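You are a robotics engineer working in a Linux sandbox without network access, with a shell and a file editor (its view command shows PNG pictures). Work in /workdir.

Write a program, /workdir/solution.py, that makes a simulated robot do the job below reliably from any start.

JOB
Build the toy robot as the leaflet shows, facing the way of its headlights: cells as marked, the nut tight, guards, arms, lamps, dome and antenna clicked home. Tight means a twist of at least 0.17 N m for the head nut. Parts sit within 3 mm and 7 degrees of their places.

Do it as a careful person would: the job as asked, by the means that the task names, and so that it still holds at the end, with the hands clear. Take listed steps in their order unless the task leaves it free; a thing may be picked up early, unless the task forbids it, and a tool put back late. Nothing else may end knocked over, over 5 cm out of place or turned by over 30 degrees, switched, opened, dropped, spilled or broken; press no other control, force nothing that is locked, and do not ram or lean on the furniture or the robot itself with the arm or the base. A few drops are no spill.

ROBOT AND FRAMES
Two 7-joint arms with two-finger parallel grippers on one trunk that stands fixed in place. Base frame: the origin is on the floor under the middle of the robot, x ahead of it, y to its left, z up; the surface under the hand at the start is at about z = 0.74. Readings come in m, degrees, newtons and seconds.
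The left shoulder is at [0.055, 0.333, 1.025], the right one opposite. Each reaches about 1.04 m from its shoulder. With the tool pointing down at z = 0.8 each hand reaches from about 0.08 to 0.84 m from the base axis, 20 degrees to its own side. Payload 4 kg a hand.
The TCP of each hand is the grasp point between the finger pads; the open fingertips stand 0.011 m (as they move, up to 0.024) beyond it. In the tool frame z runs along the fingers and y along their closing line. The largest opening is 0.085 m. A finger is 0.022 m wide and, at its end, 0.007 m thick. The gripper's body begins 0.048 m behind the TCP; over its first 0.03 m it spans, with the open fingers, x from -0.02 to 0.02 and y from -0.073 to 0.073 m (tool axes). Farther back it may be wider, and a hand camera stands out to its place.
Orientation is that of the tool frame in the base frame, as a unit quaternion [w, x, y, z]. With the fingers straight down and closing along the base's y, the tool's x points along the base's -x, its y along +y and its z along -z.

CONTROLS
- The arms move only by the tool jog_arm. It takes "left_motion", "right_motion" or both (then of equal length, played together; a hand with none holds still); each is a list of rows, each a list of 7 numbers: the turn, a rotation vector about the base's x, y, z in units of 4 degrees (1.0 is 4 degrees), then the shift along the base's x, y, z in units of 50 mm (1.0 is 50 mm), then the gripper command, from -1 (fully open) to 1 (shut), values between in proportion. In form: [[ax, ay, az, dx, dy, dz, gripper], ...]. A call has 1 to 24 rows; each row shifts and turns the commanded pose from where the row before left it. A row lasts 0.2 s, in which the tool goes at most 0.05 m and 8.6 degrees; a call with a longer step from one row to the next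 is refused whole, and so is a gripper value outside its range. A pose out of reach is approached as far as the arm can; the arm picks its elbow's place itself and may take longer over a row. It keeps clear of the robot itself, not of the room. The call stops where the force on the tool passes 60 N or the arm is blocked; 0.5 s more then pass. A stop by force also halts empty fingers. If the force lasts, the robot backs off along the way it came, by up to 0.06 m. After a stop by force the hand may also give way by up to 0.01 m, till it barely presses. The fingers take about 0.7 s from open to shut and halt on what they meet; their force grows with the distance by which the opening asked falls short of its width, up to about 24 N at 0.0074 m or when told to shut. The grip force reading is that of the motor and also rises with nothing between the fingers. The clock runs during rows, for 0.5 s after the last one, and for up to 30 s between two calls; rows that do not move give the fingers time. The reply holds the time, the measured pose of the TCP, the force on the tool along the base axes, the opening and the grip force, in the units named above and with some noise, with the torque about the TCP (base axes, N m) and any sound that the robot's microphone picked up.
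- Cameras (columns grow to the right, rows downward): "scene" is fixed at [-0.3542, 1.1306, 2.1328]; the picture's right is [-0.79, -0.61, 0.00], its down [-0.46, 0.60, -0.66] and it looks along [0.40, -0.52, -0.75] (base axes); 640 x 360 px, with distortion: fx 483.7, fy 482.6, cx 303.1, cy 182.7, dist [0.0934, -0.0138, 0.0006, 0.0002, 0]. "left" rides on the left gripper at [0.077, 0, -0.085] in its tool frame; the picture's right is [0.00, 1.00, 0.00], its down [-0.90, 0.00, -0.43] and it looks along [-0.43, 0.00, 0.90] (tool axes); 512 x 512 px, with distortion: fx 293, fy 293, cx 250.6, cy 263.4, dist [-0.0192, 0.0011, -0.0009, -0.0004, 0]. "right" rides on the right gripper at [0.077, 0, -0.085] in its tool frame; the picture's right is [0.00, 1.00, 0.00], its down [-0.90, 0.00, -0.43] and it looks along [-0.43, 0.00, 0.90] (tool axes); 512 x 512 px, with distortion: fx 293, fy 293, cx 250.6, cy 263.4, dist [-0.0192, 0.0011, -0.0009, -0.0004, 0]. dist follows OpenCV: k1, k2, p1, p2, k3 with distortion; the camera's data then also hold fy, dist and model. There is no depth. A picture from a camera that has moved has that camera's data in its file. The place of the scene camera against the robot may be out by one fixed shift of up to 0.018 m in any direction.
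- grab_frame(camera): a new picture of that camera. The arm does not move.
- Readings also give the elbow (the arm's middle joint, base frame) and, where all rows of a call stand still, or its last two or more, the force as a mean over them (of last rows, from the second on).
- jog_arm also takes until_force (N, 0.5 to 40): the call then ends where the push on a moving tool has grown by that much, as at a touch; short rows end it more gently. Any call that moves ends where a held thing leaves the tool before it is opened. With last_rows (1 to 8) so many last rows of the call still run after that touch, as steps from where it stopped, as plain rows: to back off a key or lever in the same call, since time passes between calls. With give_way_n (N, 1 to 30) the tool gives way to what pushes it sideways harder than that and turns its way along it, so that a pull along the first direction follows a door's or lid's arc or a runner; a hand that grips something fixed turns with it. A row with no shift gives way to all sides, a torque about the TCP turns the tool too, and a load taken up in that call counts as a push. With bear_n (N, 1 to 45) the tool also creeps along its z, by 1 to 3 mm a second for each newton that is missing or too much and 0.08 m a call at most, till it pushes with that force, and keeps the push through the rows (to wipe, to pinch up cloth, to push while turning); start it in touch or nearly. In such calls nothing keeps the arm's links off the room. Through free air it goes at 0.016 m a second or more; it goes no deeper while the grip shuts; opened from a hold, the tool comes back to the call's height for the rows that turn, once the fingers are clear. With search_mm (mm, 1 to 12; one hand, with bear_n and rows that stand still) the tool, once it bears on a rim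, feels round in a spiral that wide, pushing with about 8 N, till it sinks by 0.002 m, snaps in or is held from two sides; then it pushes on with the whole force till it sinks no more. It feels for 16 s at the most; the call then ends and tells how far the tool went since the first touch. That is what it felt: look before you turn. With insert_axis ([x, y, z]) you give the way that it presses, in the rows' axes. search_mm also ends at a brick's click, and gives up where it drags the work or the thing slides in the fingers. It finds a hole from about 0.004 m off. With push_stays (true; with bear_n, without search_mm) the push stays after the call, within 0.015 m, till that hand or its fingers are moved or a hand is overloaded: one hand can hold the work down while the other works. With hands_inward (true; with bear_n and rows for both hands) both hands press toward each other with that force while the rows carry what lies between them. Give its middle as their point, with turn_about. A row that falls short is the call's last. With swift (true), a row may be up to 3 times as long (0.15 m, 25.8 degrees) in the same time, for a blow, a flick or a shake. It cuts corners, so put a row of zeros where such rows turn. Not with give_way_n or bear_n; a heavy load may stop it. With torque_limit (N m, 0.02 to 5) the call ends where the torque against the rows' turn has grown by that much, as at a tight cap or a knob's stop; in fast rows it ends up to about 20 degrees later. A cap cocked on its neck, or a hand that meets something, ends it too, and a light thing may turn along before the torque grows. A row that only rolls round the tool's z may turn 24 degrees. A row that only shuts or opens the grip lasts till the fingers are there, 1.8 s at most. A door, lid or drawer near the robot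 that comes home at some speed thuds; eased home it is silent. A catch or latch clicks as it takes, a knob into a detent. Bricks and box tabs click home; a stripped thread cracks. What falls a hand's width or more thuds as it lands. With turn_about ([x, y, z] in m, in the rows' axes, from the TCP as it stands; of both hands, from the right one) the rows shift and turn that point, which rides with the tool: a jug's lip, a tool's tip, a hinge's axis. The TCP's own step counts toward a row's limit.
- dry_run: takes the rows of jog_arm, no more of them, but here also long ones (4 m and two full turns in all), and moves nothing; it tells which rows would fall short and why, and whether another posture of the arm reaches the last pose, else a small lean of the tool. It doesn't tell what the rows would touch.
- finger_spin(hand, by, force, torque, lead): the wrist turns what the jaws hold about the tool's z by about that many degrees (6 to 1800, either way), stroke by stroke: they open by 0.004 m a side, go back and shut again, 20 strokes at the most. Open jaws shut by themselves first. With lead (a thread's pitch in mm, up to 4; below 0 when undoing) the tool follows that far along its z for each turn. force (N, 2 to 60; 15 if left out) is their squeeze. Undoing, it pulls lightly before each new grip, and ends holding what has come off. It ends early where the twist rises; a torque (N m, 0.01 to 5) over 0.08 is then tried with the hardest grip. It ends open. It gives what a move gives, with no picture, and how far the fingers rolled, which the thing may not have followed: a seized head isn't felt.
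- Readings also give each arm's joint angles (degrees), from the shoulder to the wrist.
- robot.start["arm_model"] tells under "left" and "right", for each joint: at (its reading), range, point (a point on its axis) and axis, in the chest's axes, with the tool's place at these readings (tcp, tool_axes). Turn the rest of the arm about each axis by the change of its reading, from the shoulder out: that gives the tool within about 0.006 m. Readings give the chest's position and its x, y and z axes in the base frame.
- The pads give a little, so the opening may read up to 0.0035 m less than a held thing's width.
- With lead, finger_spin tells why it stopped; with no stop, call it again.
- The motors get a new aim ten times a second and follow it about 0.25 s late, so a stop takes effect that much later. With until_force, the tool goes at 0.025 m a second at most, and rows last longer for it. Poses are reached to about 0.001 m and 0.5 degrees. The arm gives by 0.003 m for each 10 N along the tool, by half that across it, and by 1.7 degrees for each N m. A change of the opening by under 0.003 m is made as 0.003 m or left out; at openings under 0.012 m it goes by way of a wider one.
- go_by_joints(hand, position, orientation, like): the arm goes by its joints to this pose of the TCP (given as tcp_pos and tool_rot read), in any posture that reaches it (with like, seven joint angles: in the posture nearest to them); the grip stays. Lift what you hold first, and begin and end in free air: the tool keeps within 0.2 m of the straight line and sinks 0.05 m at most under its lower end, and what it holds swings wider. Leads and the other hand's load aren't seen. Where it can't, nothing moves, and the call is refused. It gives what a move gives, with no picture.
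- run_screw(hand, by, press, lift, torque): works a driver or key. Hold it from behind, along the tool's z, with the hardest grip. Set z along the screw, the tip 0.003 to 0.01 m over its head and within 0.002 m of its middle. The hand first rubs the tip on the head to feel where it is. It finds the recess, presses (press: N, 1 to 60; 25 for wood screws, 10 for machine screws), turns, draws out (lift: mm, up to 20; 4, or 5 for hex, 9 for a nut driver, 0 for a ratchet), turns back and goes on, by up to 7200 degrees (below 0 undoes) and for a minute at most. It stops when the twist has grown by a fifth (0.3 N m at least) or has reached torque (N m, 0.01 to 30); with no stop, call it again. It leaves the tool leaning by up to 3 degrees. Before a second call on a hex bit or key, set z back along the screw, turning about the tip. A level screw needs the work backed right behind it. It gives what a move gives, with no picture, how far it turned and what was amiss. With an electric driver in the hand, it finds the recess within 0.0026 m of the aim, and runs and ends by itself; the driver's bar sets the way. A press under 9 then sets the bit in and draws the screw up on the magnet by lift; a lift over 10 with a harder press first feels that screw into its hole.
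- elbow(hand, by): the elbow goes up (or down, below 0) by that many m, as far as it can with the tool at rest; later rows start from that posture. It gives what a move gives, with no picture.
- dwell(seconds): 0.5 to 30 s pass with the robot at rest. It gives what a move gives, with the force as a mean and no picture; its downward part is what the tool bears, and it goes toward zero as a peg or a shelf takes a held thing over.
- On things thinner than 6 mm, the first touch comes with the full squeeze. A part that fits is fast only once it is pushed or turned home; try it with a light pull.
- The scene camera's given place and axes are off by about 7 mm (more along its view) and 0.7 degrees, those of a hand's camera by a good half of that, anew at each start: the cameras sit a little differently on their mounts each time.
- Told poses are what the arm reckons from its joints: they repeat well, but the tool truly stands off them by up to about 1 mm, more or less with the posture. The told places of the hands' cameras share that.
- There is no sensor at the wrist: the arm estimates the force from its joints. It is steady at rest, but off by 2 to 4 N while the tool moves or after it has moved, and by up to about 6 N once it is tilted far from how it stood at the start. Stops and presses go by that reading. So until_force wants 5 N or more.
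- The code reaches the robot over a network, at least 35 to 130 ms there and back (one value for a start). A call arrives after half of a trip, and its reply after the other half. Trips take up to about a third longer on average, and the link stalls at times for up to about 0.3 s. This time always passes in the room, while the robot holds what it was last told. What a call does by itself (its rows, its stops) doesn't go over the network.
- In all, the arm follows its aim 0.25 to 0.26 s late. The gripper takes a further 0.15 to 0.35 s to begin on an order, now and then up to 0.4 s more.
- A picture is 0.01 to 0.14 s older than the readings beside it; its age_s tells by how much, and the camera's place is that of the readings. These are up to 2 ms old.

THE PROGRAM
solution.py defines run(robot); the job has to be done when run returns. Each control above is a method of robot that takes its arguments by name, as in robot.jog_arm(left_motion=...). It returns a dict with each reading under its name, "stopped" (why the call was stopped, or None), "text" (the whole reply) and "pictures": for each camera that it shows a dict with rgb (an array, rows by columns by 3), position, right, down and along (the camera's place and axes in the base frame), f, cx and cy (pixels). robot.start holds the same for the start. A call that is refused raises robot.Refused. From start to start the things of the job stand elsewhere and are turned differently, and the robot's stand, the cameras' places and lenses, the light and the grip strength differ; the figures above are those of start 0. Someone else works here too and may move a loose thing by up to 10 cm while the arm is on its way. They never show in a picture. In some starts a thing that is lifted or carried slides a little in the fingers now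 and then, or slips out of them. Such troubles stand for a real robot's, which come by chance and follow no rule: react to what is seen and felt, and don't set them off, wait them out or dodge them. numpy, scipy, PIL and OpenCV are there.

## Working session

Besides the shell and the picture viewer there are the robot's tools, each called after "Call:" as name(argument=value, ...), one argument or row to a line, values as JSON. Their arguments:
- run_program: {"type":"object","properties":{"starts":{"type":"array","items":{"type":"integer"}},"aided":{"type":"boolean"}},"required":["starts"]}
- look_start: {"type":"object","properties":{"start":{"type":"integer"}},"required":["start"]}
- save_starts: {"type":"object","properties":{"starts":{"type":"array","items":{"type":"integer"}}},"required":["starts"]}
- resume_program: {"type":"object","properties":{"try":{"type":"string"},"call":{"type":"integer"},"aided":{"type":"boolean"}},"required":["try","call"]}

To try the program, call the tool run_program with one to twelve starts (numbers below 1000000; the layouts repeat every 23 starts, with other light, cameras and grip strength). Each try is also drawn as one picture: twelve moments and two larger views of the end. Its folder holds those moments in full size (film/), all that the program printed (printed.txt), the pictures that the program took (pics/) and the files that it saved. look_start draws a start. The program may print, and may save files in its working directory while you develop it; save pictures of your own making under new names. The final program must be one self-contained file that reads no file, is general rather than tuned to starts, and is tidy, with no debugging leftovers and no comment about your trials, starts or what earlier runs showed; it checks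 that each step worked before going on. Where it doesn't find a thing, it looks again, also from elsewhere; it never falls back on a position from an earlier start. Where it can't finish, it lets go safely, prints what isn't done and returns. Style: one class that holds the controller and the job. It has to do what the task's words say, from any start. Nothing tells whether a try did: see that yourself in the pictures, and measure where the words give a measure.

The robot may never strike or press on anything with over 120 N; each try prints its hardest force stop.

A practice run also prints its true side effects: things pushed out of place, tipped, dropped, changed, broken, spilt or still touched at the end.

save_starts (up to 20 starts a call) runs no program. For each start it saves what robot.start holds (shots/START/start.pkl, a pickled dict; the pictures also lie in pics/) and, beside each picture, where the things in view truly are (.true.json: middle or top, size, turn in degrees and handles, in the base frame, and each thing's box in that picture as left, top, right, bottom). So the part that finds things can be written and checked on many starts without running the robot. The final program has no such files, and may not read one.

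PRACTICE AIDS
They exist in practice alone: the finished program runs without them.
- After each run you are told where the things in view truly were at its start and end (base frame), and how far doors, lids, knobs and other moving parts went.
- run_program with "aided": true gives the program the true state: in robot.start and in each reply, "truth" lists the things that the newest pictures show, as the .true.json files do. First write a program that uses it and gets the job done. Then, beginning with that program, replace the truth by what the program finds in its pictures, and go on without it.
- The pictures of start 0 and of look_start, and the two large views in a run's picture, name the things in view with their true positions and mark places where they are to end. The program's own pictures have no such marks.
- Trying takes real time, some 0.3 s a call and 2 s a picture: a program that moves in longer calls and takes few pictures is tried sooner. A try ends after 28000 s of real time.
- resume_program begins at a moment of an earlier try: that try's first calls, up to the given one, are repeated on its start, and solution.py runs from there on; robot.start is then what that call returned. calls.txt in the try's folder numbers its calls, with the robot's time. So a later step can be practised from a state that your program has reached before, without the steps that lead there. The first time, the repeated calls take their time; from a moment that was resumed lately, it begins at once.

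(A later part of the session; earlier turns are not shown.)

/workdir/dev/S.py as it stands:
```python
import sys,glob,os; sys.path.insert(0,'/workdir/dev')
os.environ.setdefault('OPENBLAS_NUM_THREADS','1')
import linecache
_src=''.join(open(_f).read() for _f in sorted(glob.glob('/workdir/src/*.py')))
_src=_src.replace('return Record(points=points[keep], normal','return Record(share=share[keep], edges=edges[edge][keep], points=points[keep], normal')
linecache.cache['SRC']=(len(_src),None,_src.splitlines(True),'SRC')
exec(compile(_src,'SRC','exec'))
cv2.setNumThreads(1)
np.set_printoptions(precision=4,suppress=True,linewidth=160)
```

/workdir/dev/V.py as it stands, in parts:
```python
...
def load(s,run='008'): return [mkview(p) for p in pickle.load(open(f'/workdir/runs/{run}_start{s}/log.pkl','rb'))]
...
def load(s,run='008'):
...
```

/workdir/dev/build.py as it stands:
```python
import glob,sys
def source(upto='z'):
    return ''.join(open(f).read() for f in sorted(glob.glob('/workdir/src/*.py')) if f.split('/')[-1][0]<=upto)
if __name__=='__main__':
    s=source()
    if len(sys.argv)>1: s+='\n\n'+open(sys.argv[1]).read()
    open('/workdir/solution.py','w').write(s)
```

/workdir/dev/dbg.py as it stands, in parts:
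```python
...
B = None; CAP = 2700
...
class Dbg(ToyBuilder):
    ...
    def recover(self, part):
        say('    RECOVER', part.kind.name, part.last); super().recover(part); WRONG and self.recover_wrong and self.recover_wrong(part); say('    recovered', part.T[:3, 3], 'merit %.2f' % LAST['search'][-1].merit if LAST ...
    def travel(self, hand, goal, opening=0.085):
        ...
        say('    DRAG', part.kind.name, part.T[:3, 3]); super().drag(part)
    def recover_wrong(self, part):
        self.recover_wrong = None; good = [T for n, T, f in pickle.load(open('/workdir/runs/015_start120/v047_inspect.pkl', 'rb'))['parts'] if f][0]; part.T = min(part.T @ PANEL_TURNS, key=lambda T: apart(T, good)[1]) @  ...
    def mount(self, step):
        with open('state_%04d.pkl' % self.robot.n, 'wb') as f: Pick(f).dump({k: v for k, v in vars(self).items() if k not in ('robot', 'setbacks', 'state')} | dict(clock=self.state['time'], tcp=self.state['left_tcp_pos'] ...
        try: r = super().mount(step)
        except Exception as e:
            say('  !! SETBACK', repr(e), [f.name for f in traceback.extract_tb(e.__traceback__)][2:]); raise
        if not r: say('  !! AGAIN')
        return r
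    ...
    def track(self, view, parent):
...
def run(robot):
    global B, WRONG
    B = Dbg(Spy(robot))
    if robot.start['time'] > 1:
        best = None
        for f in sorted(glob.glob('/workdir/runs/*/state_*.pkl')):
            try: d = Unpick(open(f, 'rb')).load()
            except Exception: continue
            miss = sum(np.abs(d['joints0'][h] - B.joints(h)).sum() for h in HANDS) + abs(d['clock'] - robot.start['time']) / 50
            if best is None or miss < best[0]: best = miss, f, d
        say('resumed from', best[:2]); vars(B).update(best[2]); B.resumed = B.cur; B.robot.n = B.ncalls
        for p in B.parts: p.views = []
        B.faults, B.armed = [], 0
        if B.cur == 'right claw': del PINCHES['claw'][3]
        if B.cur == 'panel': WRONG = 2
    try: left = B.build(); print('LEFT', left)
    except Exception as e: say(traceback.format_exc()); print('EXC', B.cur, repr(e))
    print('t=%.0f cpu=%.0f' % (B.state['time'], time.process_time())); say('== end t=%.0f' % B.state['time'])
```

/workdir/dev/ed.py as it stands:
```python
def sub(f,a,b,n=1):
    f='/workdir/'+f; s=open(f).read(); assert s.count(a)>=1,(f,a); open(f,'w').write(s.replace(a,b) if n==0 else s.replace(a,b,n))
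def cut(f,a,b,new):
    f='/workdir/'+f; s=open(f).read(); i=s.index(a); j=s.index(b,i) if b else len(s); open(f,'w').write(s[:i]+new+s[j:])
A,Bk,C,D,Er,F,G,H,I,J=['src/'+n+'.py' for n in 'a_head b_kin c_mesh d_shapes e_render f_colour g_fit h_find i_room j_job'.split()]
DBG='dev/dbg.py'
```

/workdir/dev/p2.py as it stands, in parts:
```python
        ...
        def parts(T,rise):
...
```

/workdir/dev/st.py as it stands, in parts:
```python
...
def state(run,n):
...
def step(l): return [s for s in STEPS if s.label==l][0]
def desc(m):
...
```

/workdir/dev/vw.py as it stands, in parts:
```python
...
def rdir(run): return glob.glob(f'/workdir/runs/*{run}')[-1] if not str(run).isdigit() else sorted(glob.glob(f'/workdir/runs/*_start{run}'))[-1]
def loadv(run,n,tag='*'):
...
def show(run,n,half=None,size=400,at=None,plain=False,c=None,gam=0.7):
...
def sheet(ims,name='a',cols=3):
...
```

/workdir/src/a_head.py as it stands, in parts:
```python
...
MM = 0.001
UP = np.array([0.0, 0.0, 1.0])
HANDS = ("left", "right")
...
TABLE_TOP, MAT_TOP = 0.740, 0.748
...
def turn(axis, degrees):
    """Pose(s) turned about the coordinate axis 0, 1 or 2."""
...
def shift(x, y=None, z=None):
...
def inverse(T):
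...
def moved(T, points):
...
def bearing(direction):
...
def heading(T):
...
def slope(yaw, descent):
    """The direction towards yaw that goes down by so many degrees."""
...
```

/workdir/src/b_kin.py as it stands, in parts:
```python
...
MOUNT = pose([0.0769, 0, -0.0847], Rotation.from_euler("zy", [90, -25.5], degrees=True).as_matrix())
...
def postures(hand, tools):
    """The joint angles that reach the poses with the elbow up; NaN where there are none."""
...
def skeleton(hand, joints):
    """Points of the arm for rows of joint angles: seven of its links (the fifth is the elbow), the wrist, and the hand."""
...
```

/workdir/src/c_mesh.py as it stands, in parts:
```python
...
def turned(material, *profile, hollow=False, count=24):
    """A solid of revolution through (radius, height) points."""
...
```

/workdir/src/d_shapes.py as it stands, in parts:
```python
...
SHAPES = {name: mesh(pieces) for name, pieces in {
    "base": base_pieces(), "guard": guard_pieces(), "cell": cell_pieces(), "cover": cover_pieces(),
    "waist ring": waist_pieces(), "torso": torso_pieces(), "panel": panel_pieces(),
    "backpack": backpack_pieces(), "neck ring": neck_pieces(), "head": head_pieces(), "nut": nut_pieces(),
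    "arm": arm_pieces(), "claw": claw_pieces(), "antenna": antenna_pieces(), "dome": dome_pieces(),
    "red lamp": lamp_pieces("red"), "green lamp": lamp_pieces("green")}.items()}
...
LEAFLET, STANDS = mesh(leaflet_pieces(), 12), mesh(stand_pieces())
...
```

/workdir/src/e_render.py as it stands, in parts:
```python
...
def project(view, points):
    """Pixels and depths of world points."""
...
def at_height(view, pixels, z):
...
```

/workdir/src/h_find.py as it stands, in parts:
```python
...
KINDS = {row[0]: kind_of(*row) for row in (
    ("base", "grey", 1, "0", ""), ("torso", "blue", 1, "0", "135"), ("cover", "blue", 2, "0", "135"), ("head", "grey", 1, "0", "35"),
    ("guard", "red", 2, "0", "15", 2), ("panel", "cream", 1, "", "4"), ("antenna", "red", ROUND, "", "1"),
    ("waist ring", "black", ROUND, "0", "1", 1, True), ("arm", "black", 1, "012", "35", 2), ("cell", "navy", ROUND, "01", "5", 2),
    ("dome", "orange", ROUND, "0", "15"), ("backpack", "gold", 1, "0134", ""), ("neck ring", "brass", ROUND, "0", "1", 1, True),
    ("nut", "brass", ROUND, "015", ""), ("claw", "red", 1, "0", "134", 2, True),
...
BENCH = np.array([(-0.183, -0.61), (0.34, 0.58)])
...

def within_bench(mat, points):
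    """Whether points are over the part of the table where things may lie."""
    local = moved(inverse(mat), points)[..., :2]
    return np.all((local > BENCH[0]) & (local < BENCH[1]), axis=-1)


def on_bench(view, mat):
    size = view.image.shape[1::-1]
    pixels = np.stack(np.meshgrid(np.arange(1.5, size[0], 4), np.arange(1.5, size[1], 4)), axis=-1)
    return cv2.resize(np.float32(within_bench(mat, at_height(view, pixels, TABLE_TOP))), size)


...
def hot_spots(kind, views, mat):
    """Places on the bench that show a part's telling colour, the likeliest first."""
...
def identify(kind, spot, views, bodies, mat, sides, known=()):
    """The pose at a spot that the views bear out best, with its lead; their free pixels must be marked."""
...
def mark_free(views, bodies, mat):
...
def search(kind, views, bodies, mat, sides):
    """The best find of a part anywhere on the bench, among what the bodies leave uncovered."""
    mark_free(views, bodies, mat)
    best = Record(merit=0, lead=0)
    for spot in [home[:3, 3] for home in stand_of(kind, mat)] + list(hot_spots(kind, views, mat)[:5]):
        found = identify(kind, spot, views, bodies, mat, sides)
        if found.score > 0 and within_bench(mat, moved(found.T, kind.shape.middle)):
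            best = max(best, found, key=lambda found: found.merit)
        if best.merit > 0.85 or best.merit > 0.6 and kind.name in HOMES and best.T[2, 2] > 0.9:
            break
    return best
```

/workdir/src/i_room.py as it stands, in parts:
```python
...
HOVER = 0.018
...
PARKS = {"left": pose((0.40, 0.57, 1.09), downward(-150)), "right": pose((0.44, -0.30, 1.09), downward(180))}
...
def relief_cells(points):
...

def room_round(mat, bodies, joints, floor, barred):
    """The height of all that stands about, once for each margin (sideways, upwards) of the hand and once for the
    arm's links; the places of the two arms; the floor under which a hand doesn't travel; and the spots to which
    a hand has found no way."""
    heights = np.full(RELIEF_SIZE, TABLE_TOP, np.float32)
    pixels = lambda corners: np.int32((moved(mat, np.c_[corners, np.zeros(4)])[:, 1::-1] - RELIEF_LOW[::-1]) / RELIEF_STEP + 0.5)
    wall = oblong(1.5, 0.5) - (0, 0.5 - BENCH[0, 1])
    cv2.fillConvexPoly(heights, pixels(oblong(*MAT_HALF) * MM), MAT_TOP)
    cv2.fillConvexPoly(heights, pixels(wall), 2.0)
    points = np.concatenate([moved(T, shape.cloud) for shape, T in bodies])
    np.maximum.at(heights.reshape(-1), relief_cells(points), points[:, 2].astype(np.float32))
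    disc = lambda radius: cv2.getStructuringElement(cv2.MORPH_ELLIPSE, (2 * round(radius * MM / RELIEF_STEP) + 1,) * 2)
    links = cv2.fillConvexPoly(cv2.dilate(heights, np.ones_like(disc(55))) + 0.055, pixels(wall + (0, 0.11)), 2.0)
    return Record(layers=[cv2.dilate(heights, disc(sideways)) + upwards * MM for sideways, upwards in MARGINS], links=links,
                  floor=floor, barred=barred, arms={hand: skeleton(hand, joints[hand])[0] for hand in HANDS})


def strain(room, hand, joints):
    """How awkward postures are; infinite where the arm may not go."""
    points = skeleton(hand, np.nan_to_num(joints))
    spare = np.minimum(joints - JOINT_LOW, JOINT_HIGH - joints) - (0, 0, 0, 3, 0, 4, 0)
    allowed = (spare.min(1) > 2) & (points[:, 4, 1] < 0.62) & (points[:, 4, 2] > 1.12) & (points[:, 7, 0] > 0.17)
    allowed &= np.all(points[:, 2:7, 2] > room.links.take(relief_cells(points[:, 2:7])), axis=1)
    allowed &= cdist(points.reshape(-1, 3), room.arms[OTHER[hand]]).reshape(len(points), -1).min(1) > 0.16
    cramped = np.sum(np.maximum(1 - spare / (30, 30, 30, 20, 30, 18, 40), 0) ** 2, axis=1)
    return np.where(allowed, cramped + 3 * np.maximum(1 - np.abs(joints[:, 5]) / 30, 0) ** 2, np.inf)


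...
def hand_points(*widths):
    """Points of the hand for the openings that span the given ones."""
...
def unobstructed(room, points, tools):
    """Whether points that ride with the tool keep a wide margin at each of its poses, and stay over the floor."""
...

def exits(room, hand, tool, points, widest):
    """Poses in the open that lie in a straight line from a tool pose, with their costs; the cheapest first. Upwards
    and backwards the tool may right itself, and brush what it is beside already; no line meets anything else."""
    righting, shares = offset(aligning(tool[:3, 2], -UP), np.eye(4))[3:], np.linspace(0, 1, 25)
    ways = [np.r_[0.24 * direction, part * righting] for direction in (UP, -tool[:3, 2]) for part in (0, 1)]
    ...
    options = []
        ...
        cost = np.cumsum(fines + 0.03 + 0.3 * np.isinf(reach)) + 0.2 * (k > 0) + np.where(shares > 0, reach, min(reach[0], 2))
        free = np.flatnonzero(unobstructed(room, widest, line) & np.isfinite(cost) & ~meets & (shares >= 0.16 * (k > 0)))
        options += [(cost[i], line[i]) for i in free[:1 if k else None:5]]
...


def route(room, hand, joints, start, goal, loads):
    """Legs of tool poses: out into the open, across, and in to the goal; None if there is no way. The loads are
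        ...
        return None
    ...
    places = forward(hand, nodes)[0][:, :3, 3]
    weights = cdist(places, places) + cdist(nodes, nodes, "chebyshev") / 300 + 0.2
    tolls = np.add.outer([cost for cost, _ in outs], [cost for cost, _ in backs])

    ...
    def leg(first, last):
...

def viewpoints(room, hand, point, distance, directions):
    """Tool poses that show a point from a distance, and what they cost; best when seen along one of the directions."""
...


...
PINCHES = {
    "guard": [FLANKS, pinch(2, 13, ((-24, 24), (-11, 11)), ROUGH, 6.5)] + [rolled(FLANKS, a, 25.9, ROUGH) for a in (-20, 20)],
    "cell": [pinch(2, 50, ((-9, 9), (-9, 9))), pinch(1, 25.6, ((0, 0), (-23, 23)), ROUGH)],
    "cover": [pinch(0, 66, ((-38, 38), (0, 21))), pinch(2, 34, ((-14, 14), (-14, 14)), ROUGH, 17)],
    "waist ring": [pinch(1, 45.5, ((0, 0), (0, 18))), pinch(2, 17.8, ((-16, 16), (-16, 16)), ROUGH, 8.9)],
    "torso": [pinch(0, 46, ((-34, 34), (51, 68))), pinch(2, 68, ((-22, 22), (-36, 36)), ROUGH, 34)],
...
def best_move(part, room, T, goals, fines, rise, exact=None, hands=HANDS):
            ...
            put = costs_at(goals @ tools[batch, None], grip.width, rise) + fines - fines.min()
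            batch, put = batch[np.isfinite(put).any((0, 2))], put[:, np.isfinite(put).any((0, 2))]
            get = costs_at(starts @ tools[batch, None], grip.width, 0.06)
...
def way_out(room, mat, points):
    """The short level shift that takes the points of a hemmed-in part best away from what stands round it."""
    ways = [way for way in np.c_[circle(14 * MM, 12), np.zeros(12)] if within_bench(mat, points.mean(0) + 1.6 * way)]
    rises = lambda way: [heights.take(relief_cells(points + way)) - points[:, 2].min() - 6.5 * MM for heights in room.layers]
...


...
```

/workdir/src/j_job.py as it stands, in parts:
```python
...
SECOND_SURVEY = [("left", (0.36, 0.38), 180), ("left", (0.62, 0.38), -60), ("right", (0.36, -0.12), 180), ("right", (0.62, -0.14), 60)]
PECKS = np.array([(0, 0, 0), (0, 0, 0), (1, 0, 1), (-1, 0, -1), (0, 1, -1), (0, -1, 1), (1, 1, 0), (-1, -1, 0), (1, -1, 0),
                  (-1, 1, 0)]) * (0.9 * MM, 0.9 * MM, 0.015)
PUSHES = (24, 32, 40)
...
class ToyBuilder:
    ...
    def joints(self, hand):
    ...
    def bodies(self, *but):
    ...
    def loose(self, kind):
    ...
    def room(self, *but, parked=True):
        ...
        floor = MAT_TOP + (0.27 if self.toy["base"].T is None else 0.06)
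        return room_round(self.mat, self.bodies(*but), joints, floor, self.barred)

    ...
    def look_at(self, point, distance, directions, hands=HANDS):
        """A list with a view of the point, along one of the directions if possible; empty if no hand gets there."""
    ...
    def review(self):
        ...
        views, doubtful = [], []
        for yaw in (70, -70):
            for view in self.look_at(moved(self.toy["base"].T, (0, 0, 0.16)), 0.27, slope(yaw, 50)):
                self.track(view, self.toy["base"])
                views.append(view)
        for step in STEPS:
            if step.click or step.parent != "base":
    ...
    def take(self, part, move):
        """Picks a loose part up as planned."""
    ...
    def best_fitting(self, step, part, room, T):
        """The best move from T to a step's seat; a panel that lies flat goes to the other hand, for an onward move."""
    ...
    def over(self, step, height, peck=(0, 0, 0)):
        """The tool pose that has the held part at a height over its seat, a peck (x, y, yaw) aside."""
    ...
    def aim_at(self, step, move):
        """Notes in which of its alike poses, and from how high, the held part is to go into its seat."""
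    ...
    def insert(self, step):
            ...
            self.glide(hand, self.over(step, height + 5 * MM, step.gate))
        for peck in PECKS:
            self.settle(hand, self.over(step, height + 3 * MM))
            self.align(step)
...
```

```bash
cd /workdir/dev; cat > q4.py <<'E'
from st import *
import sys,re
label=sys.argv[1]
for f in sorted(glob.glob('/workdir/runs/01[39]*/log.txt')):
    m=re.search(r'== %s  #(\d+)'%label,open(f).read())
    if not m: continue
    run=f.split('/')[-2]; B=state(run,int(m.group(1))); st=step(label); parts=[p for p in B.loose(st.kind) if p.T is not None]
    if not parts: continue
    part=parts[0]; part.shunned=[]; room=B.room(part); d=B.best_fitting(st,part,room,part.T)
    if not np.isfinite(d.cost): print(run,'inf'); continue
    tool=d.goal@d.hold; eye=(inverse(B.toy['base'].T)@tool@MOUNT)[:3,3]
    print(run,desc(d),'tipz %.0f'%(d.hold[2,3]*1000),'eye',(eye*1000).round(),'j6',postures(d.hand,shift(0,0,.017)@tool)[0,5].round(),'toy',round(heading(B.toy['base'].T)))
E
./py q4.py antenna > /tmp/a0.txt; cat > e2.py <<'E'
from ed import *
sub(I,"""    return np.where(allowed, cramped + 3 * np.maximum(1 - np.abs(joints[:, 5]) / 30, 0) ** 2, np.inf)""",
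"""    wrist = 3 * np.maximum(1 - np.abs(joints[:, 5]) / 30, 0) ** 2 + 2 * np.maximum(1 - spare[:, 5] / 9, 0) ** 2
    return np.where(allowed, cramped + wrist, np.inf)""")
sub(I,"""def viewpoints(""",'''def hidden(room, tools, points):
    """Whether something stands between points and the camera at tool poses."""
    lines = points[..., None, :] + np.linspace(0.1, 0.9, 17)[:, None] * ((tools @ MOUNT)[..., :3, 3] - points)[..., None, :]
    return np.any(lines[..., 2] < room.layers[0].take(relief_cells(lines)), axis=-1)


def viewpoints(''')
sub(I,"""            batch, put = batch[np.isfinite""","""            if exact and kind.name == "antenna":
                put += 1.5 * hidden(room, goals @ tools[batch, None], goals[:, :3, 3] + rise * UP)
            batch, put = batch[np.isfinite""")
sub(J,"""PECKS = np.array([(0, 0, 0), (0, 0, 0), (1, 0, 1), (-1, 0, -1), (0, 1, -1), (0, -1, 1), (1, 1, 0), (-1, -1, 0), (1, -1, 0),
                  (-1, 1, 0)]) * (0.9 * MM, 0.9 * MM, 0.015)""","""# Where to feel for a seat: along the camera's line of sight, across it, and turned.
PECKS = np.array([(0, 0, 0), (0, 0, 0), (1, 0, 1), (-1, 0, -1), (2, 0, 0), (-2, 0, 0), (0, 1, -1), (0, -1, 1), (1, 1, 0),
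                  (-1, -1, 0)]) * (1.1 * MM, 0.9 * MM, 0.015)""")
sub(J,"""        for peck in PECKS:
""","""        sight = (inverse(self.toy[step.parent].T) @ self.tool(hand) @ MOUNT)[:, 2]
        for peck in moved(turn(2, bearing(sight)), PECKS):
""")
E
python e2.py; ./py q4.py antenna > /tmp/a1.txt; paste -d'\n' /tmp/a0.txt /tmp/a1.txt | uniq
```

```text
013_start119 2.4l 36/36 w14 tipz 41 eye [-166.    1.  204.] j6 73.0 toy 50
013_start122 2.4r 35/36 w14 tipz 41 eye [-165.   -0.  204.] j6 52.0 toy -15
013_start125 2.7l 27/27 w14 tipz 42 eye [-22.  -2. 294.] j6 99.0 toy -162
013_start130 3.3r 0/1 w10 tipz 106 eye [-123.    2.  331.] j6 88.0 toy -176
019_start138 2.4l 36/36 w14 tipz 41 eye [-42.  -0. 296.] j6 62.0 toy -93
019_start141 2.4r 35/36 w14 tipz 41 eye [-166.    1.  204.] j6 39.0 toy 2
019_start146 3.4r 8/7 w10 tipz 105 eye [-106.  -14.  340.] j6 92.0 toy -180
019_start149 2.2r 26/28 w14 tipz 42 eye [-160.    1.  221.] j6 50.0 toy 4
019_start150 2.7r 27/27 w14 tipz 42 eye [-160.    0.  223.] j6 105.0 toy -180
019_start151 3.4r 8/9 w10 tipz 105 eye [ 49.   1. 319.] j6 91.0 toy -180
019_start151 3.4r 8/9 w10 tipz 105 eye [-103.   -1.  343.] j6 91.0 toy -180
019_start155 2.7r 35/36 w14 tipz 41 eye [-164.   31.  204.] j6 94.0 toy 139
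019_start158 4.1r 17/17 w10 tipz 104 eye [-84. -10. 349.] j6 87.0 toy -156
```

```bash
cd /workdir/dev; cat > e3.py <<'E'
from ed import *
sub(I,'''def room_round(mat, bodies, joints, floor, barred):
    """The height of all that stands about, once for each margin (sideways, upwards) of the hand and once for the
    arm's links; the places of the two arms; the floor under which a hand doesn't travel; and the spots to which
    a hand has found no way."""''','''def room_round(mat, bodies, joints, **rules):
    """The height of all that stands about, once for each margin (sideways, upwards) of the hand and once for the
    arm's links, and the places of the two arms. The rules are the floor under which a hand doesn't travel, the spots
    that are barred to a hand, and whether a hand is laden, and so has to keep away from the bench's edge."""''')
sub(I,"""floor=floor, barred=barred, arms={hand: skeleton(hand, joints[hand])[0] for hand in HANDS})""","""mat=mat, arms={hand: skeleton(hand, joints[hand])[0] for hand in HANDS}, **rules)""")
sub(I,"""        free = np.flatnonzero(unobstructed(room, widest""","""        cost += room.laden * np.maximum(1.5 - 12 * inland(room.mat, line[:, :3, 3]), 0)
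        free = np.flatnonzero(unobstructed(room, widest""")
sub(J,"room_round(self.mat, self.bodies(*but), joints, floor, self.barred)","room_round(self.mat, self.bodies(*but), joints, floor=floor, barred=self.barred, laden=bool(self.held))")
cut(H,"def within_bench(","def on_bench(",'''def inland(mat, points):
    """How far points are within the part of the table where things may lie."""
    local = moved(inverse(mat), points)[..., :2]
    return np.minimum(local - BENCH[0], BENCH[1] - local).min(-1)


''')
sub(H,"np.float32(within_bench(mat, at_height(view, pixels, TABLE_TOP)))","np.float32(inland(mat, at_height(view, pixels, TABLE_TOP)) > 0)")
sub(H,"within_bench(mat, moved(found.T, kind.shape.middle))","inland(mat, moved(found.T, kind.shape.middle)) > 0")
sub(I,"within_bench(mat, points.mean(0) + 1.6 * way)","inland(mat, points.mean(0) + 1.6 * way) > 0")
E
python e3.py; grep -n within_bench ../src/*; cat > q5.py <<'E'
from vw import *
for r,ns,c in (('140',range(38,45),(0.585,0.397,0.774)),('157',range(46,54),(0.434,0.14,0.814))):
    ims=[]
    for n in ns:
        v=loadv(r,n); p,d=project(v,np.array(c))
        print(r,n,v.tag,p.round(),d.round(2))
        if 20<p[0]<490 and 20<p[1]<400: ims.append(show(r,n,half=.07,c=np.array(c),plain=True,size=320))
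    sheet(ims[:5]+[ims[0]*0]*(5-len(ims[:5])),'s'+r,5)
cv2.imwrite('/workdir/view/a.png',np.vstack([cv2.imread(f'/workdir/view/s{r}.png') for r in ('140','157')]))
E
./py q5.py; grep -n -A16 "def panel" ../src/d_shapes.py; cat ../src/c_mesh.py | sed -n '60,123p'
```

```text
140 38 backpack inspect [-139.  439.] 0.43
140 39 backpack held [486. 154.] 0.26
140 40 backpack held [504. 149.] 0.24
140 41 backpack check [507. 141.] 0.24
140 42 panel inspect [ -36. -197.] 0.1
140 43 panel look [294. 208.] 0.29
140 44 panel look [232. 263.] 0.34
157 46 panel check [251. 167.] 0.27
157 47 panel check [238. 172.] 0.27
157 48 panel look [234. 243.] 0.27
157 49 panel look [258. 255.] 0.28
157 50 panel look [ 403. -481.] 0.16
157 51 panel look [ 215. -497.] 0.17
157 52 panel look [229.  28.] 0.27
157 53 panel look [269.  52.] 0.27
77:def panel_pieces():
78-    face = placed(shift(2, 0, 0), block("black", (0, 0.1), (-18.5, 18.5), (32.5, 46)))
79-    for y, material in ((-12.8, "red"), (0, "gold"), (12.8, "green")):
80-        face += placed(shift(2, y, 23) @ turn(1, 90), turned(material, (4.8, 0), (4.8, 0.1), count=14))
81-    return block("cream", (-2, 2), (-26, 26), (0, 54.3)) + face
82-
83-
84-def backpack_pieces():
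85-    """The origin is under the antenna's socket; the flange is ahead."""
86-    top = 50
87-    pieces = prism("gold", oblong(10, 18, 4), 0, top)
88-    return pieces + block("gold", (10, 15), (-13.5, 13.5), (0, top)) + block("gold", (15, 19), (-18, 18), (0, top))
89-
90-
91-def neck_pieces():
92-    r, hole = 16.7, 7.5
93-    return turned("brass", (hole, 0), (r, 0), (r, 12), (hole, 12), hollow=True, count=32)

def block(material, xs, ys, zs):
    return prism(material, oblong(np.ptp(xs) / 2, np.ptp(ys) / 2) + (np.mean(xs), np.mean(ys)), *zs)


def turned(material, *profile, hollow=False, count=24):
    """A solid of revolution through (radius, height) points."""
    return stack(material, *[(circle(r, count), z) for r, z in profile], hollow=hollow)


def cap(radius, bottom, height, steps=5):
    """The profile of half an ellipsoid."""
    return [(radius * np.cos(a), bottom + height * np.sin(a)) for a in np.linspace(0, 1.5, steps + 1)]


def placed(T, pieces):
    return [(moved(T, points), faces, material) for points, faces, material in pieces]


def mirrored(pieces):
    """The pieces and their mirror images across the x-z plane."""
    return pieces + [(points * (1, -1, 1), faces[:, ::-1], material) for points, faces, material in pieces]


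def mesh(pieces, spacing=2.5):
    """Triangles, edges and surface points of the pieces, in metres."""
    starts = np.cumsum([0] + [len(p[0]) for p in pieces])
    points = np.concatenate([p[0] for p in pieces]) * MM
    faces = np.concatenate([p[1] + s for p, s in zip(pieces, starts)])
    materials = np.concatenate([np.full(len(p[1]), p[2]) for p in pieces])
    a, b, c = points[faces].transpose(1, 0, 2)
    normals = unit(np.cross(b - a, c - a) / MM ** 2)
    ends = np.sort(np.stack([faces, np.roll(faces, -1, axis=1)], axis=2).reshape(-1, 2), axis=1)
    order = np.lexsort(ends.T)
    edges, beside = ends[order[::2]], (order // 3).reshape(-1, 2)
    bend = angle(normals[beside[:, 0]], normals[beside[:, 1]])
    rng = np.random.default_rng(0)
    area = np.linalg.norm(np.cross(b - a, c - a), axis=1) / 2
    which = rng.choice(len(faces), int(6 * area.sum() / (spacing * MM) ** 2), p=area / area.sum())
    inner = np.einsum("nk,nkj->nj", rng.dirichlet((1, 1, 1), len(which)), points[faces[which]])
    rims = points[edges[bend > 40]]
    rims = (rims[:, :1] + np.linspace(0, 1, 24)[:, None] * (rims[:, 1:] - rims[:, :1])).reshape(-1, 3)
    cloud = np.concatenate([rims, inner])
    cloud = cloud[np.unique(np.round(cloud / (spacing * MM)), axis=0, return_index=True)[1]]
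    corners = points[np.unique(faces)]
    centre = (corners.min(0) + corners.max(0)) / 2
    return Record(points=points, faces=faces, materials=materials, normals=normals, cloud=cloud,
                  edges=edges[bend > 1], beside=beside[bend > 1], sharp=bend[bend > 1] > 33,
                  corners=corners, middle=inner.mean(0), centre=centre, radius=np.linalg.norm(corners - centre, axis=1).max())



def joined(bodies):
    """One shape made of several, each at its pose."""
    gather = lambda piece: np.concatenate([piece(k, shape, T) for k, (shape, T) in enumerate(bodies)])
    first_point, first_face = (np.cumsum([0] + [len(getattr(s, name)) for s, _ in bodies]) for name in ("points", "faces"))
    corners = gather(lambda k, s, T: moved(T, s.corners))
    centre = (corners.min(0) + corners.max(0)) / 2
    return Record(points=gather(lambda k, s, T: moved(T, s.points)), faces=gather(lambda k, s, T: s.faces + first_point[k]),
                  materials=gather(lambda k, s, T: s.materials), normals=gather(lambda k, s, T: s.normals @ T[:3, :3].T),
                  cloud=gather(lambda k, s, T: moved(T, s.cloud)), edges=gather(lambda k, s, T: s.edges + first_point[k]),
                  beside=gather(lambda k, s, T: s.beside + first_face[k]), sharp=gather(lambda k, s, T: s.sharp),
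                  corners=corners, middle=moved(bodies[0][1], bodies[0][0].middle), centre=centre,
                  radius=np.linalg.norm(corners - centre, axis=1).max())
```

View /workdir/view/a.png

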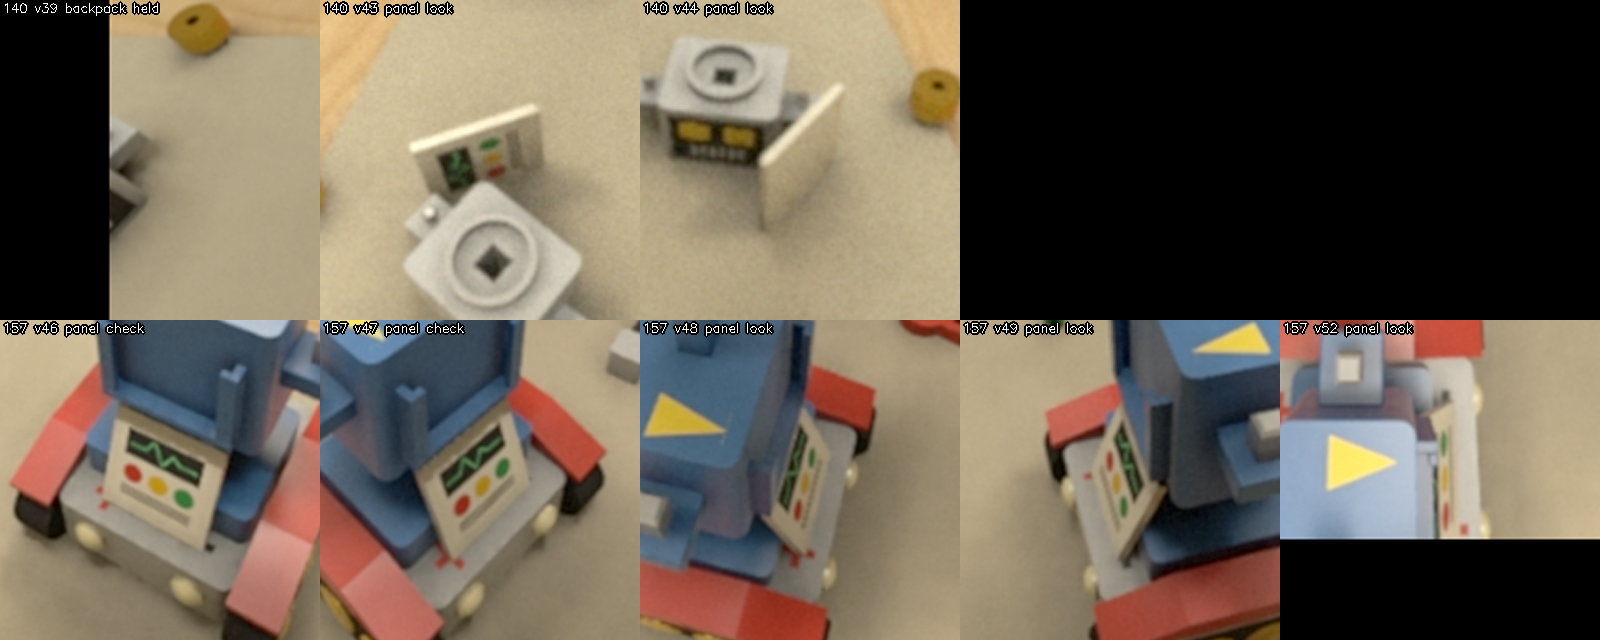

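```bash
cd /workdir/dev; cat > q6.py <<'E'
from vw import *
import re,time
def case(r,ns,name='panel'):
    vs=[loadv(r,n) for n in ns]
    for v in vs: v.slack=.4e-3
    v=vs[-1]; bodies=v.fix+[(SHAPES[n],T) for n,T,f in v.parts if n!=name]
    return vs,bodies,v.mat
if __name__=='__main__':
  for r,ns in (('019_start140',(43,44)),('019_start157',(48,49)),('019_start157',range(48,54)),('019_start147',None),('013_start120',None),('012_start112',None),('012_start95',None)):
    if ns is None:
        L=sorted(glob.glob(rdir(r)+'/v*_look.pkl')); ns=[int(f[-12:-9]) for f in L if pickle.load(open(f,'rb'))['tag'].startswith('panel')][:2]
    vs,bodies,mat=case(r,ns); kind=KINDS['panel']; mark_free(vs,bodies,mat)
    print(r,list(ns))
    for spot in hot_spots(kind,vs,mat)[:5]:
        f=identify(kind,spot,vs,bodies,mat,kind.sides); print('   ',f.T[:3,3].round(3),'up %.1f merit %.2f match %.2f share %.2f score %.0f support %.0f seen %.0f ev %.0f lead %.1f'%(f.T[2,0],f.merit,f.match,f.share,f.score,f.support,f.seen,f.evidence,f.lead))
E
./py q6.py
```

```text
019_start140 [43, 44]
    [0.588 0.396 0.75 ] up -1.0 merit 0.66 match 0.49 share 0.90 score -2 support -23 seen 148 ev 177 lead -4.6
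    [0.559 0.124 0.75 ] up 1.0 merit 0.81 match 0.63 share 0.94 score 1 support -1 seen 56 ev 15 lead 0.0
    [0.442 0.403 0.768] up -0.9 merit 0.22 match 0.51 share 0.35 score -3 support 4 seen 346 ev 154 lead -14.5
    [0.418 0.3   0.748] up 0.1 merit -0.07 match 0.43 share 0.09 score -102 support -45 seen 191 ev 428 lead -6.8
    [0.415 0.5   0.752] up -1.0 merit 0.19 match 0.62 share 0.21 score 3 support 17 seen 170 ev 157 lead -3.8
019_start157 [48, 49]
    [0.486 0.088 0.75 ] up 1.0 merit 0.64 match 0.39 share 0.98 score 33 support -11 seen 100 ev 304 lead 0.0
    [0.47  0.536 0.75 ] up -1.0 merit 0.49 match 0.34 share 0.85 score -8 support -9 seen 81 ev 7 lead -4.7
    [0.289 0.289 0.742] up -0.9 merit 0.20 match 0.54 share 0.30 score -12 support 5 seen 279 ev 201 lead -10.0
    [0.252 0.143 0.74 ] up -0.8 merit -0.36 match 0.15 share 0.01 score -535 support -135 seen 321 ev 2702 lead -19.4
    [ 0.481 -0.013  0.75 ] up -1.0 merit 0.57 match 0.30 share 0.99 score -101 support -112 seen 268 ev 80 lead -10.1
019_start157 [48, 49, 50, 51, 52, 53]
    [0.769 0.468 0.743] up 1.0 merit 1.14 match 0.97 share 0.99 score 75 support 50 seen 78 ev 172 lead 0.0
    [0.471 0.063 0.75 ] up 1.0 merit 0.85 match 0.63 share 0.98 score 61 support -1 seen 149 ev 426 lead 0.0
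    [ 0.577 -0.108  0.758] up -0.8 merit 0.02 match 0.35 share 0.27 score -97 support -52 seen 261 ev 557 lead -5.7
    [ 0.229 -0.399  0.745] up -1.0 merit 0.66 match 0.44 share 0.96 score 66 support -31 seen 204 ev 700 lead -5.3
    [ 0.297 -0.035  0.765] up -0.9 merit -0.27 match 0.20 share 0.08 score -280 support -102 seen 262 ev 1418 lead -13.3
019_start147 [49, 50]
    [0.413 0.159 0.75 ] up -1.0 merit 1.12 match 0.94 share 1.00 score 352 support 165 seen 294 ev 1245 lead -1.1
013_start120 [44, 45]
    [0.309 0.094 0.75 ] up -1.0 merit 1.08 match 0.90 share 1.00 score 714 support 172 seen 307 ev 3611 lead 0.4
012_start112 [54, 55]
    [0.602 0.039 0.75 ] up -1.0 merit 0.81 match 0.58 share 1.00 score 39 support -18 seen 106 ev 379 lead 0.1
    [ 0.662 -0.351  0.75 ] up -1.0 merit 0.65 match 0.45 share 0.93 score 1 support -1 seen 92 ev 14 lead -4.1
    [0.898 0.146 0.742] up -1.0 merit 0.32 match 0.50 share 0.48 score -11 support -8 seen 123 ev 189 lead -7.7
    [ 0.56  -0.351  0.75 ] up -1.0 merit 0.63 match 0.43 share 0.92 score 2 support 1 seen 60 ev 10 lead -2.7
    [ 0.498 -0.239  0.752] up 1.0 merit 0.24 match 0.54 share 0.35 score 3 support 3 seen 16 ev 1 lead 0.0
012_start95 [43, 44]
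    [0.612 0.138 0.751] up -1.0 merit 0.83 match 0.63 share 0.97 score 22 support 7 seen 131 ev 108 lead 0.0
    [0.821 0.034 0.742] up 1.0 merit 1.15 match 0.99 share 0.98 score 19 support 12 seen 23 ev 53 lead 0.0
    [ 0.391 -0.316  0.76 ] up -0.8 merit -0.23 match 0.21 share 0.11 score -17 support -9 seen 37 ev 49 lead -2.8
    [ 0.325 -0.133  0.742] up 1.0 merit 0.49 match 0.20 share 0.99 score -66 support -260 seen 570 ev 1324 lead -5.4
    [0.437 0.284 0.75 ] up -1.0 merit 0.32 match 0.40 share 0.59 score -9 support -9 seen 75 ev 20 lead -3.4
```

```bash
cd /workdir/dev; cat > e4.py <<'E'
from ed import *
sub(H,"""            best = max(best, found, key=lambda found: found.merit)
""","""            found.merit -= 0.5 * np.exp(-found.score / 100) * (kind.name == "panel")  # the bare mat has its colour, too
            best = max(best, found, key=lambda found: found.merit)
""")
sub(J,"""        for yaw in (70, -70):
            for view in self.look_at(moved(self.toy["base"].T, (0, 0, 0.16)), 0.27, slope(yaw, 50)):
                self.track(view, self.toy["base"])
                views.append(view)
""","""        for yaw in (70, -70, 50, -50):
            for view in self.look_at(moved(self.toy["base"].T, (0, 0, 0.16)), 0.27, slope(yaw, 50)) if len(views) < 2 else ():
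                with contextlib.suppress(RuntimeError):
                    self.track(view, self.toy["base"])
                    views.append(view)
""")
sub(DBG,"""        if B.cur == 'right claw': del PINCHES['claw'][3]
        if B.cur == 'panel': WRONG = 2
""","")
cut(DBG,"    def recover_wrong(","    def mount(","")
sub(DBG," WRONG and self.recover_wrong and self.recover_wrong(part);","")
E
python e4.py; python build.py dbg.py; python lint.py | tail -6
cat > q7.py <<'E'
# exits from every logged tool pose: none? lateral?
from st import *
import collections,sys
C=collections.Counter(); t0=time.time()
for f in sorted(glob.glob('/workdir/runs/019*/v*_check.pkl')+glob.glob('/workdir/runs/013*/v*_check.pkl'))[int(sys.argv[1])::2]+sorted(glob.glob('/workdir/runs/01[39]*/v*_held.pkl'))[int(sys.argv[1])::6]:
    d=pickle.load(open(f,'rb')); held='held' in f
    bodies=[(LEAFLET,d['fixtures'][0]),(STANDS,d['fixtures'][1])]+[(SHAPES[n],T) for n,T,q in d['parts'] if not(q and held)]
    room=room_round(d['fixtures'][1],bodies,{h:postures(h,PARKS[h]) for h in HANDS},floor=MAT_TOP+.06,barred=[],laden=held)
    tool,w=d['tool'],d['width']; loads=[hand_points(w),hand_points(w,w if held else .085)]
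    if held:
        fo=[(n,T) for n,T,q in d['parts'] if q]
        if not fo: continue
        loads=[np.r_[p,moved(inverse(tool)@fo[0][1],SHAPES[fo[0][0]].cloud[::7])] for p in loads]
    ex=exits(room,d['hand'],tool,*loads); C['all']+=1
    if not ex: C['none']+=1; print('NONE',f[14:],d['tag'],postures(d['hand'],tool).round(),flush=True)
    elif ex[0][0]>4: C['dear']+=1; print('dear %.1f'%ex[0][0],f[14:],d['tag'],(ex[0][1]-tool)[:3,3].round(2),flush=True)
print(C,time.time()-t0)
E
(./py q7.py 0 > /tmp/q70.txt &) ; ./py q7.py 1 > /tmp/q71.txt; sleep 5; cat /tmp/q7?.txt | cut -c1-150 | tail -60
```

```text
unused globals ['kind_of', 'rolled', 'run']
classes ['ToyBuilder']
unused method __init__
fields never read ['box', 'step']
self attrs never set []
longest line 145 lines 2358
dear 4.2 019_start150/v114_check.pkl antenna check [0.   0.   0.07]
dear 5.7 013_start116/v010_held.pkl left guard held [-0.04 -0.04  0.09]
dear 5.3 013_start116/v070_held.pkl left arm held [ 0.   -0.04  0.01]
dear 4.9 013_start116/v082_held.pkl right arm held [0.   0.04 0.01]
dear 4.9 013_start119/v064_held.pkl left arm held [-0.03  0.03  0.01]
dear 4.6 013_start120/v037_held.pkl torso held [0.   0.   0.02]
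dear 5.3 013_start120/v148_held.pkl left arm held [ 0.   -0.04  0.01]
dear 27.5 013_start122/v073_held.pkl left arm held [-0.01  0.    0.08]
dear 5.1 013_start125/v010_held.pkl left guard held [-0.04 -0.04  0.07]
dear 4.9 013_start125/v049_held.pkl panel held [-0.04  0.    0.01]
dear 4.6 013_start125/v105_held.pkl red lamp held [0.   0.   0.04]
dear 4.9 019_start138/v084_held.pkl right arm held [-0.04  0.    0.01]
dear 4.9 019_start141/v042_held.pkl backpack held [-0.03  0.03  0.01]
dear 5.5 019_start141/v066_held.pkl left arm held [-0.05  0.05  0.02]
dear 5.0 019_start141/v082_held.pkl right arm held [ 0.   -0.04  0.01]
dear 5.3 019_start146/v069_held.pkl left arm held [ 0.   -0.04  0.01]
dear 5.3 019_start147/v073_held.pkl left arm held [0.   0.04 0.01]
dear 5.6 019_start147/v083_held.pkl right arm held [-0.03 -0.03  0.01]
dear 5.9 019_start149/v066_held.pkl left arm held [0.   0.04 0.01]
dear 5.0 019_start150/v010_held.pkl left guard held [-0.04  0.04  0.07]
dear 4.9 019_start150/v076_held.pkl right arm held [0.   0.04 0.01]
dear 4.9 019_start151/v063_held.pkl left arm held [ 0.   -0.04  0.01]
dear 4.8 019_start151/v119_held.pkl antenna held [0.   0.   0.09]
dear 27.0 019_start155/v064_held.pkl left arm held [0.   0.   0.08]
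dear 4.8 019_start157/v010_held.pkl left guard held [0.   0.   0.07]
dear 4.9 019_start158/v010_held.pkl left guard held [-0.03  0.03  0.07]
dear 4.7 019_start160/v010_held.pkl left guard held [0.   0.   0.08]
dear 5.0 019_start160/v042_held.pkl backpack held [ 0.03 -0.03  0.01]
Counter({'all': 332, 'dear': 28}) 42.09915375709534
dear 4.8 019_start147/v086_check.pkl right arm check [ 0.   -0.04  0.01]
dear 6.7 019_start158/v116_check.pkl antenna check [-0.01 -0.01  0.06]
dear 27.0 013_start116/v071_held.pkl left arm held [0.   0.   0.08]
dear 23.2 013_start116/v083_held.pkl right arm held [-0.02  0.    0.08]
dear 18.7 013_start119/v065_held.pkl left arm held [0.03 0.03 0.06]
dear 27.0 013_start120/v149_held.pkl left arm held [0.   0.   0.08]
dear 5.0 013_start122/v010_held.pkl left guard held [-0.04 -0.04  0.07]
dear 4.9 013_start122/v051_held.pkl backpack held [-0.03  0.03  0.01]
dear 5.3 013_start125/v078_held.pkl right arm held [0.   0.04 0.01]
dear 4.8 013_start130/v040_held.pkl backpack held [0.04 0.   0.01]
dear 4.9 013_start130/v067_held.pkl left arm held [ 0.   -0.04  0.01]
dear 23.0 019_start138/v085_held.pkl right arm held [0.   0.   0.08]
dear 4.8 019_start140/v040_held.pkl backpack held [-0.04  0.    0.01]
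dear 27.4 019_start141/v067_held.pkl left arm held [-0.03 -0.    0.09]
dear 28.1 019_start141/v083_held.pkl right arm held [-0.01  0.    0.08]
dear 5.3 019_start146/v070_held.pkl left arm held [ 0.   -0.02  0.03]
dear 4.9 019_start147/v046_held.pkl backpack held [-0.03  0.03  0.01]
dear 23.9 019_start147/v074_held.pkl left arm held [0.   0.   0.08]
dear 4.9 019_start149/v042_held.pkl backpack held [-0.03  0.03  0.01]
dear 27.7 019_start149/v067_held.pkl left arm held [0.   0.   0.09]
dear 7.4 019_start150/v023_held.pkl left cell held [0.   0.   0.18]
dear 4.8 019_start150/v053_held.pkl panel held [-0.04  0.    0.01]
dear 27.0 019_start150/v077_held.pkl right arm held [0.   0.   0.08]
dear 27.0 019_start151/v064_held.pkl left arm held [0.   0.   0.08]
dear 4.9 019_start155/v043_held.pkl backpack held [0.04 0.   0.01]
dear 4.9 019_start158/v051_held.pkl panel held [-0.02  0.    0.03]
dear 5.3 019_start158/v081_held.pkl right arm held [0.   0.04 0.01]
dear 5.3 019_start160/v070_held.pkl right arm held [0.   0.04 0.01]
Counter({'all': 331, 'dear': 28}) 42.23699164390564
```

```bash
cd /workdir/dev; cat > e5.py <<'E'
from ed import *
sub(I,"""        cost += room.laden * np.maximum(1.5 - 12 * inland(room.mat, line[:, :3, 3]), 0)
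""","""        cost += brink(room, line[:, :3, 3])
""")
sub(I,"""def exits(""",'''def brink(room, places):
    """The fines for carrying something to places near the bench's edge."""
    return room.laden * np.maximum(1.5 - 12 * inland(room.mat, places), 0)


def exits(''')
sub(I,'''"chebyshev") / 300 + 0.2
''','''"chebyshev") / 300 + 0.2 + 0.5 * brink(room, places)
''')
E
python e5.py; python build.py dbg.py; cat > q8.py <<'E'
from st import *
for run,n,l in (('019_start147',700,'right claw'),('019_start160',635,'right claw'),('019_start147',128,'right cell'),('019_start150',281,'backpack'),('019_start150',868,'dome')):
    B=state(run,n); st=step(l); part=min(B.loose(st.kind),key=lambda p:p.T[0,3]); part.shunned=[]
    m=B.best_fitting(st,part,B.room(part),part.T); part.hold,part.hand,part.width=m.hold,m.hand,m.width; B.held=part; B.aim_at(st,m)
    start=shift(0,0,.025)@m.start@m.hold; goal=B.over(st,st.depth+HOVER)
    loads=[np.r_[hand_points(m.width),moved(inverse(part.hold),part.kind.shape.cloud[::7])]]*3
    legs=route(B.room(part),m.hand,postures(m.hand,start)[0],start,goal,loads)
    print(run,l,start[:3,3].round(2),inland(B.mat,start[:3,3]).round(2),[leg[-1][:3,3].round(2).tolist() for leg in legs], min(inland(B.mat,T[:3,3]) for leg in legs[1:] for T in leg).round(2))
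E
./py q8.py
```

```text
019_start147 right claw [0.26 0.17 0.8 ] 0.01 [[0.39, 0.04, 0.84], [0.47, 0.09, 0.98], [0.54, 0.07, 0.96], [0.56, 0.09, 0.95]] 0.15
019_start160 right claw [0.26 0.25 0.8 ] 0.01 [[0.44, 0.25, 0.85], [0.42, 0.23, 0.96], [0.4, 0.15, 0.95], [0.4, 0.15, 0.95]] 0.16
019_start147 right cell [0.3  0.59 0.8 ] 0.06 [[0.43, 0.47, 0.85], [0.42, 0.07, 1.1], [0.5, 0.11, 0.87], [0.51, 0.13, 0.84]] 0.17
019_start150 backpack [ 0.26 -0.38  0.83] 0.06 [[0.37, -0.27, 0.88], [0.47, 0.02, 1.02], [0.47, 0.02, 0.97]] 0.18
019_start150 dome [ 0.25 -0.21  0.8 ] 0.05 [[0.28, -0.21, 0.85], [0.42, 0.07, 1.1], [0.42, 0.02, 1.02], [0.42, 0.02, 1.02]] 0.09
```

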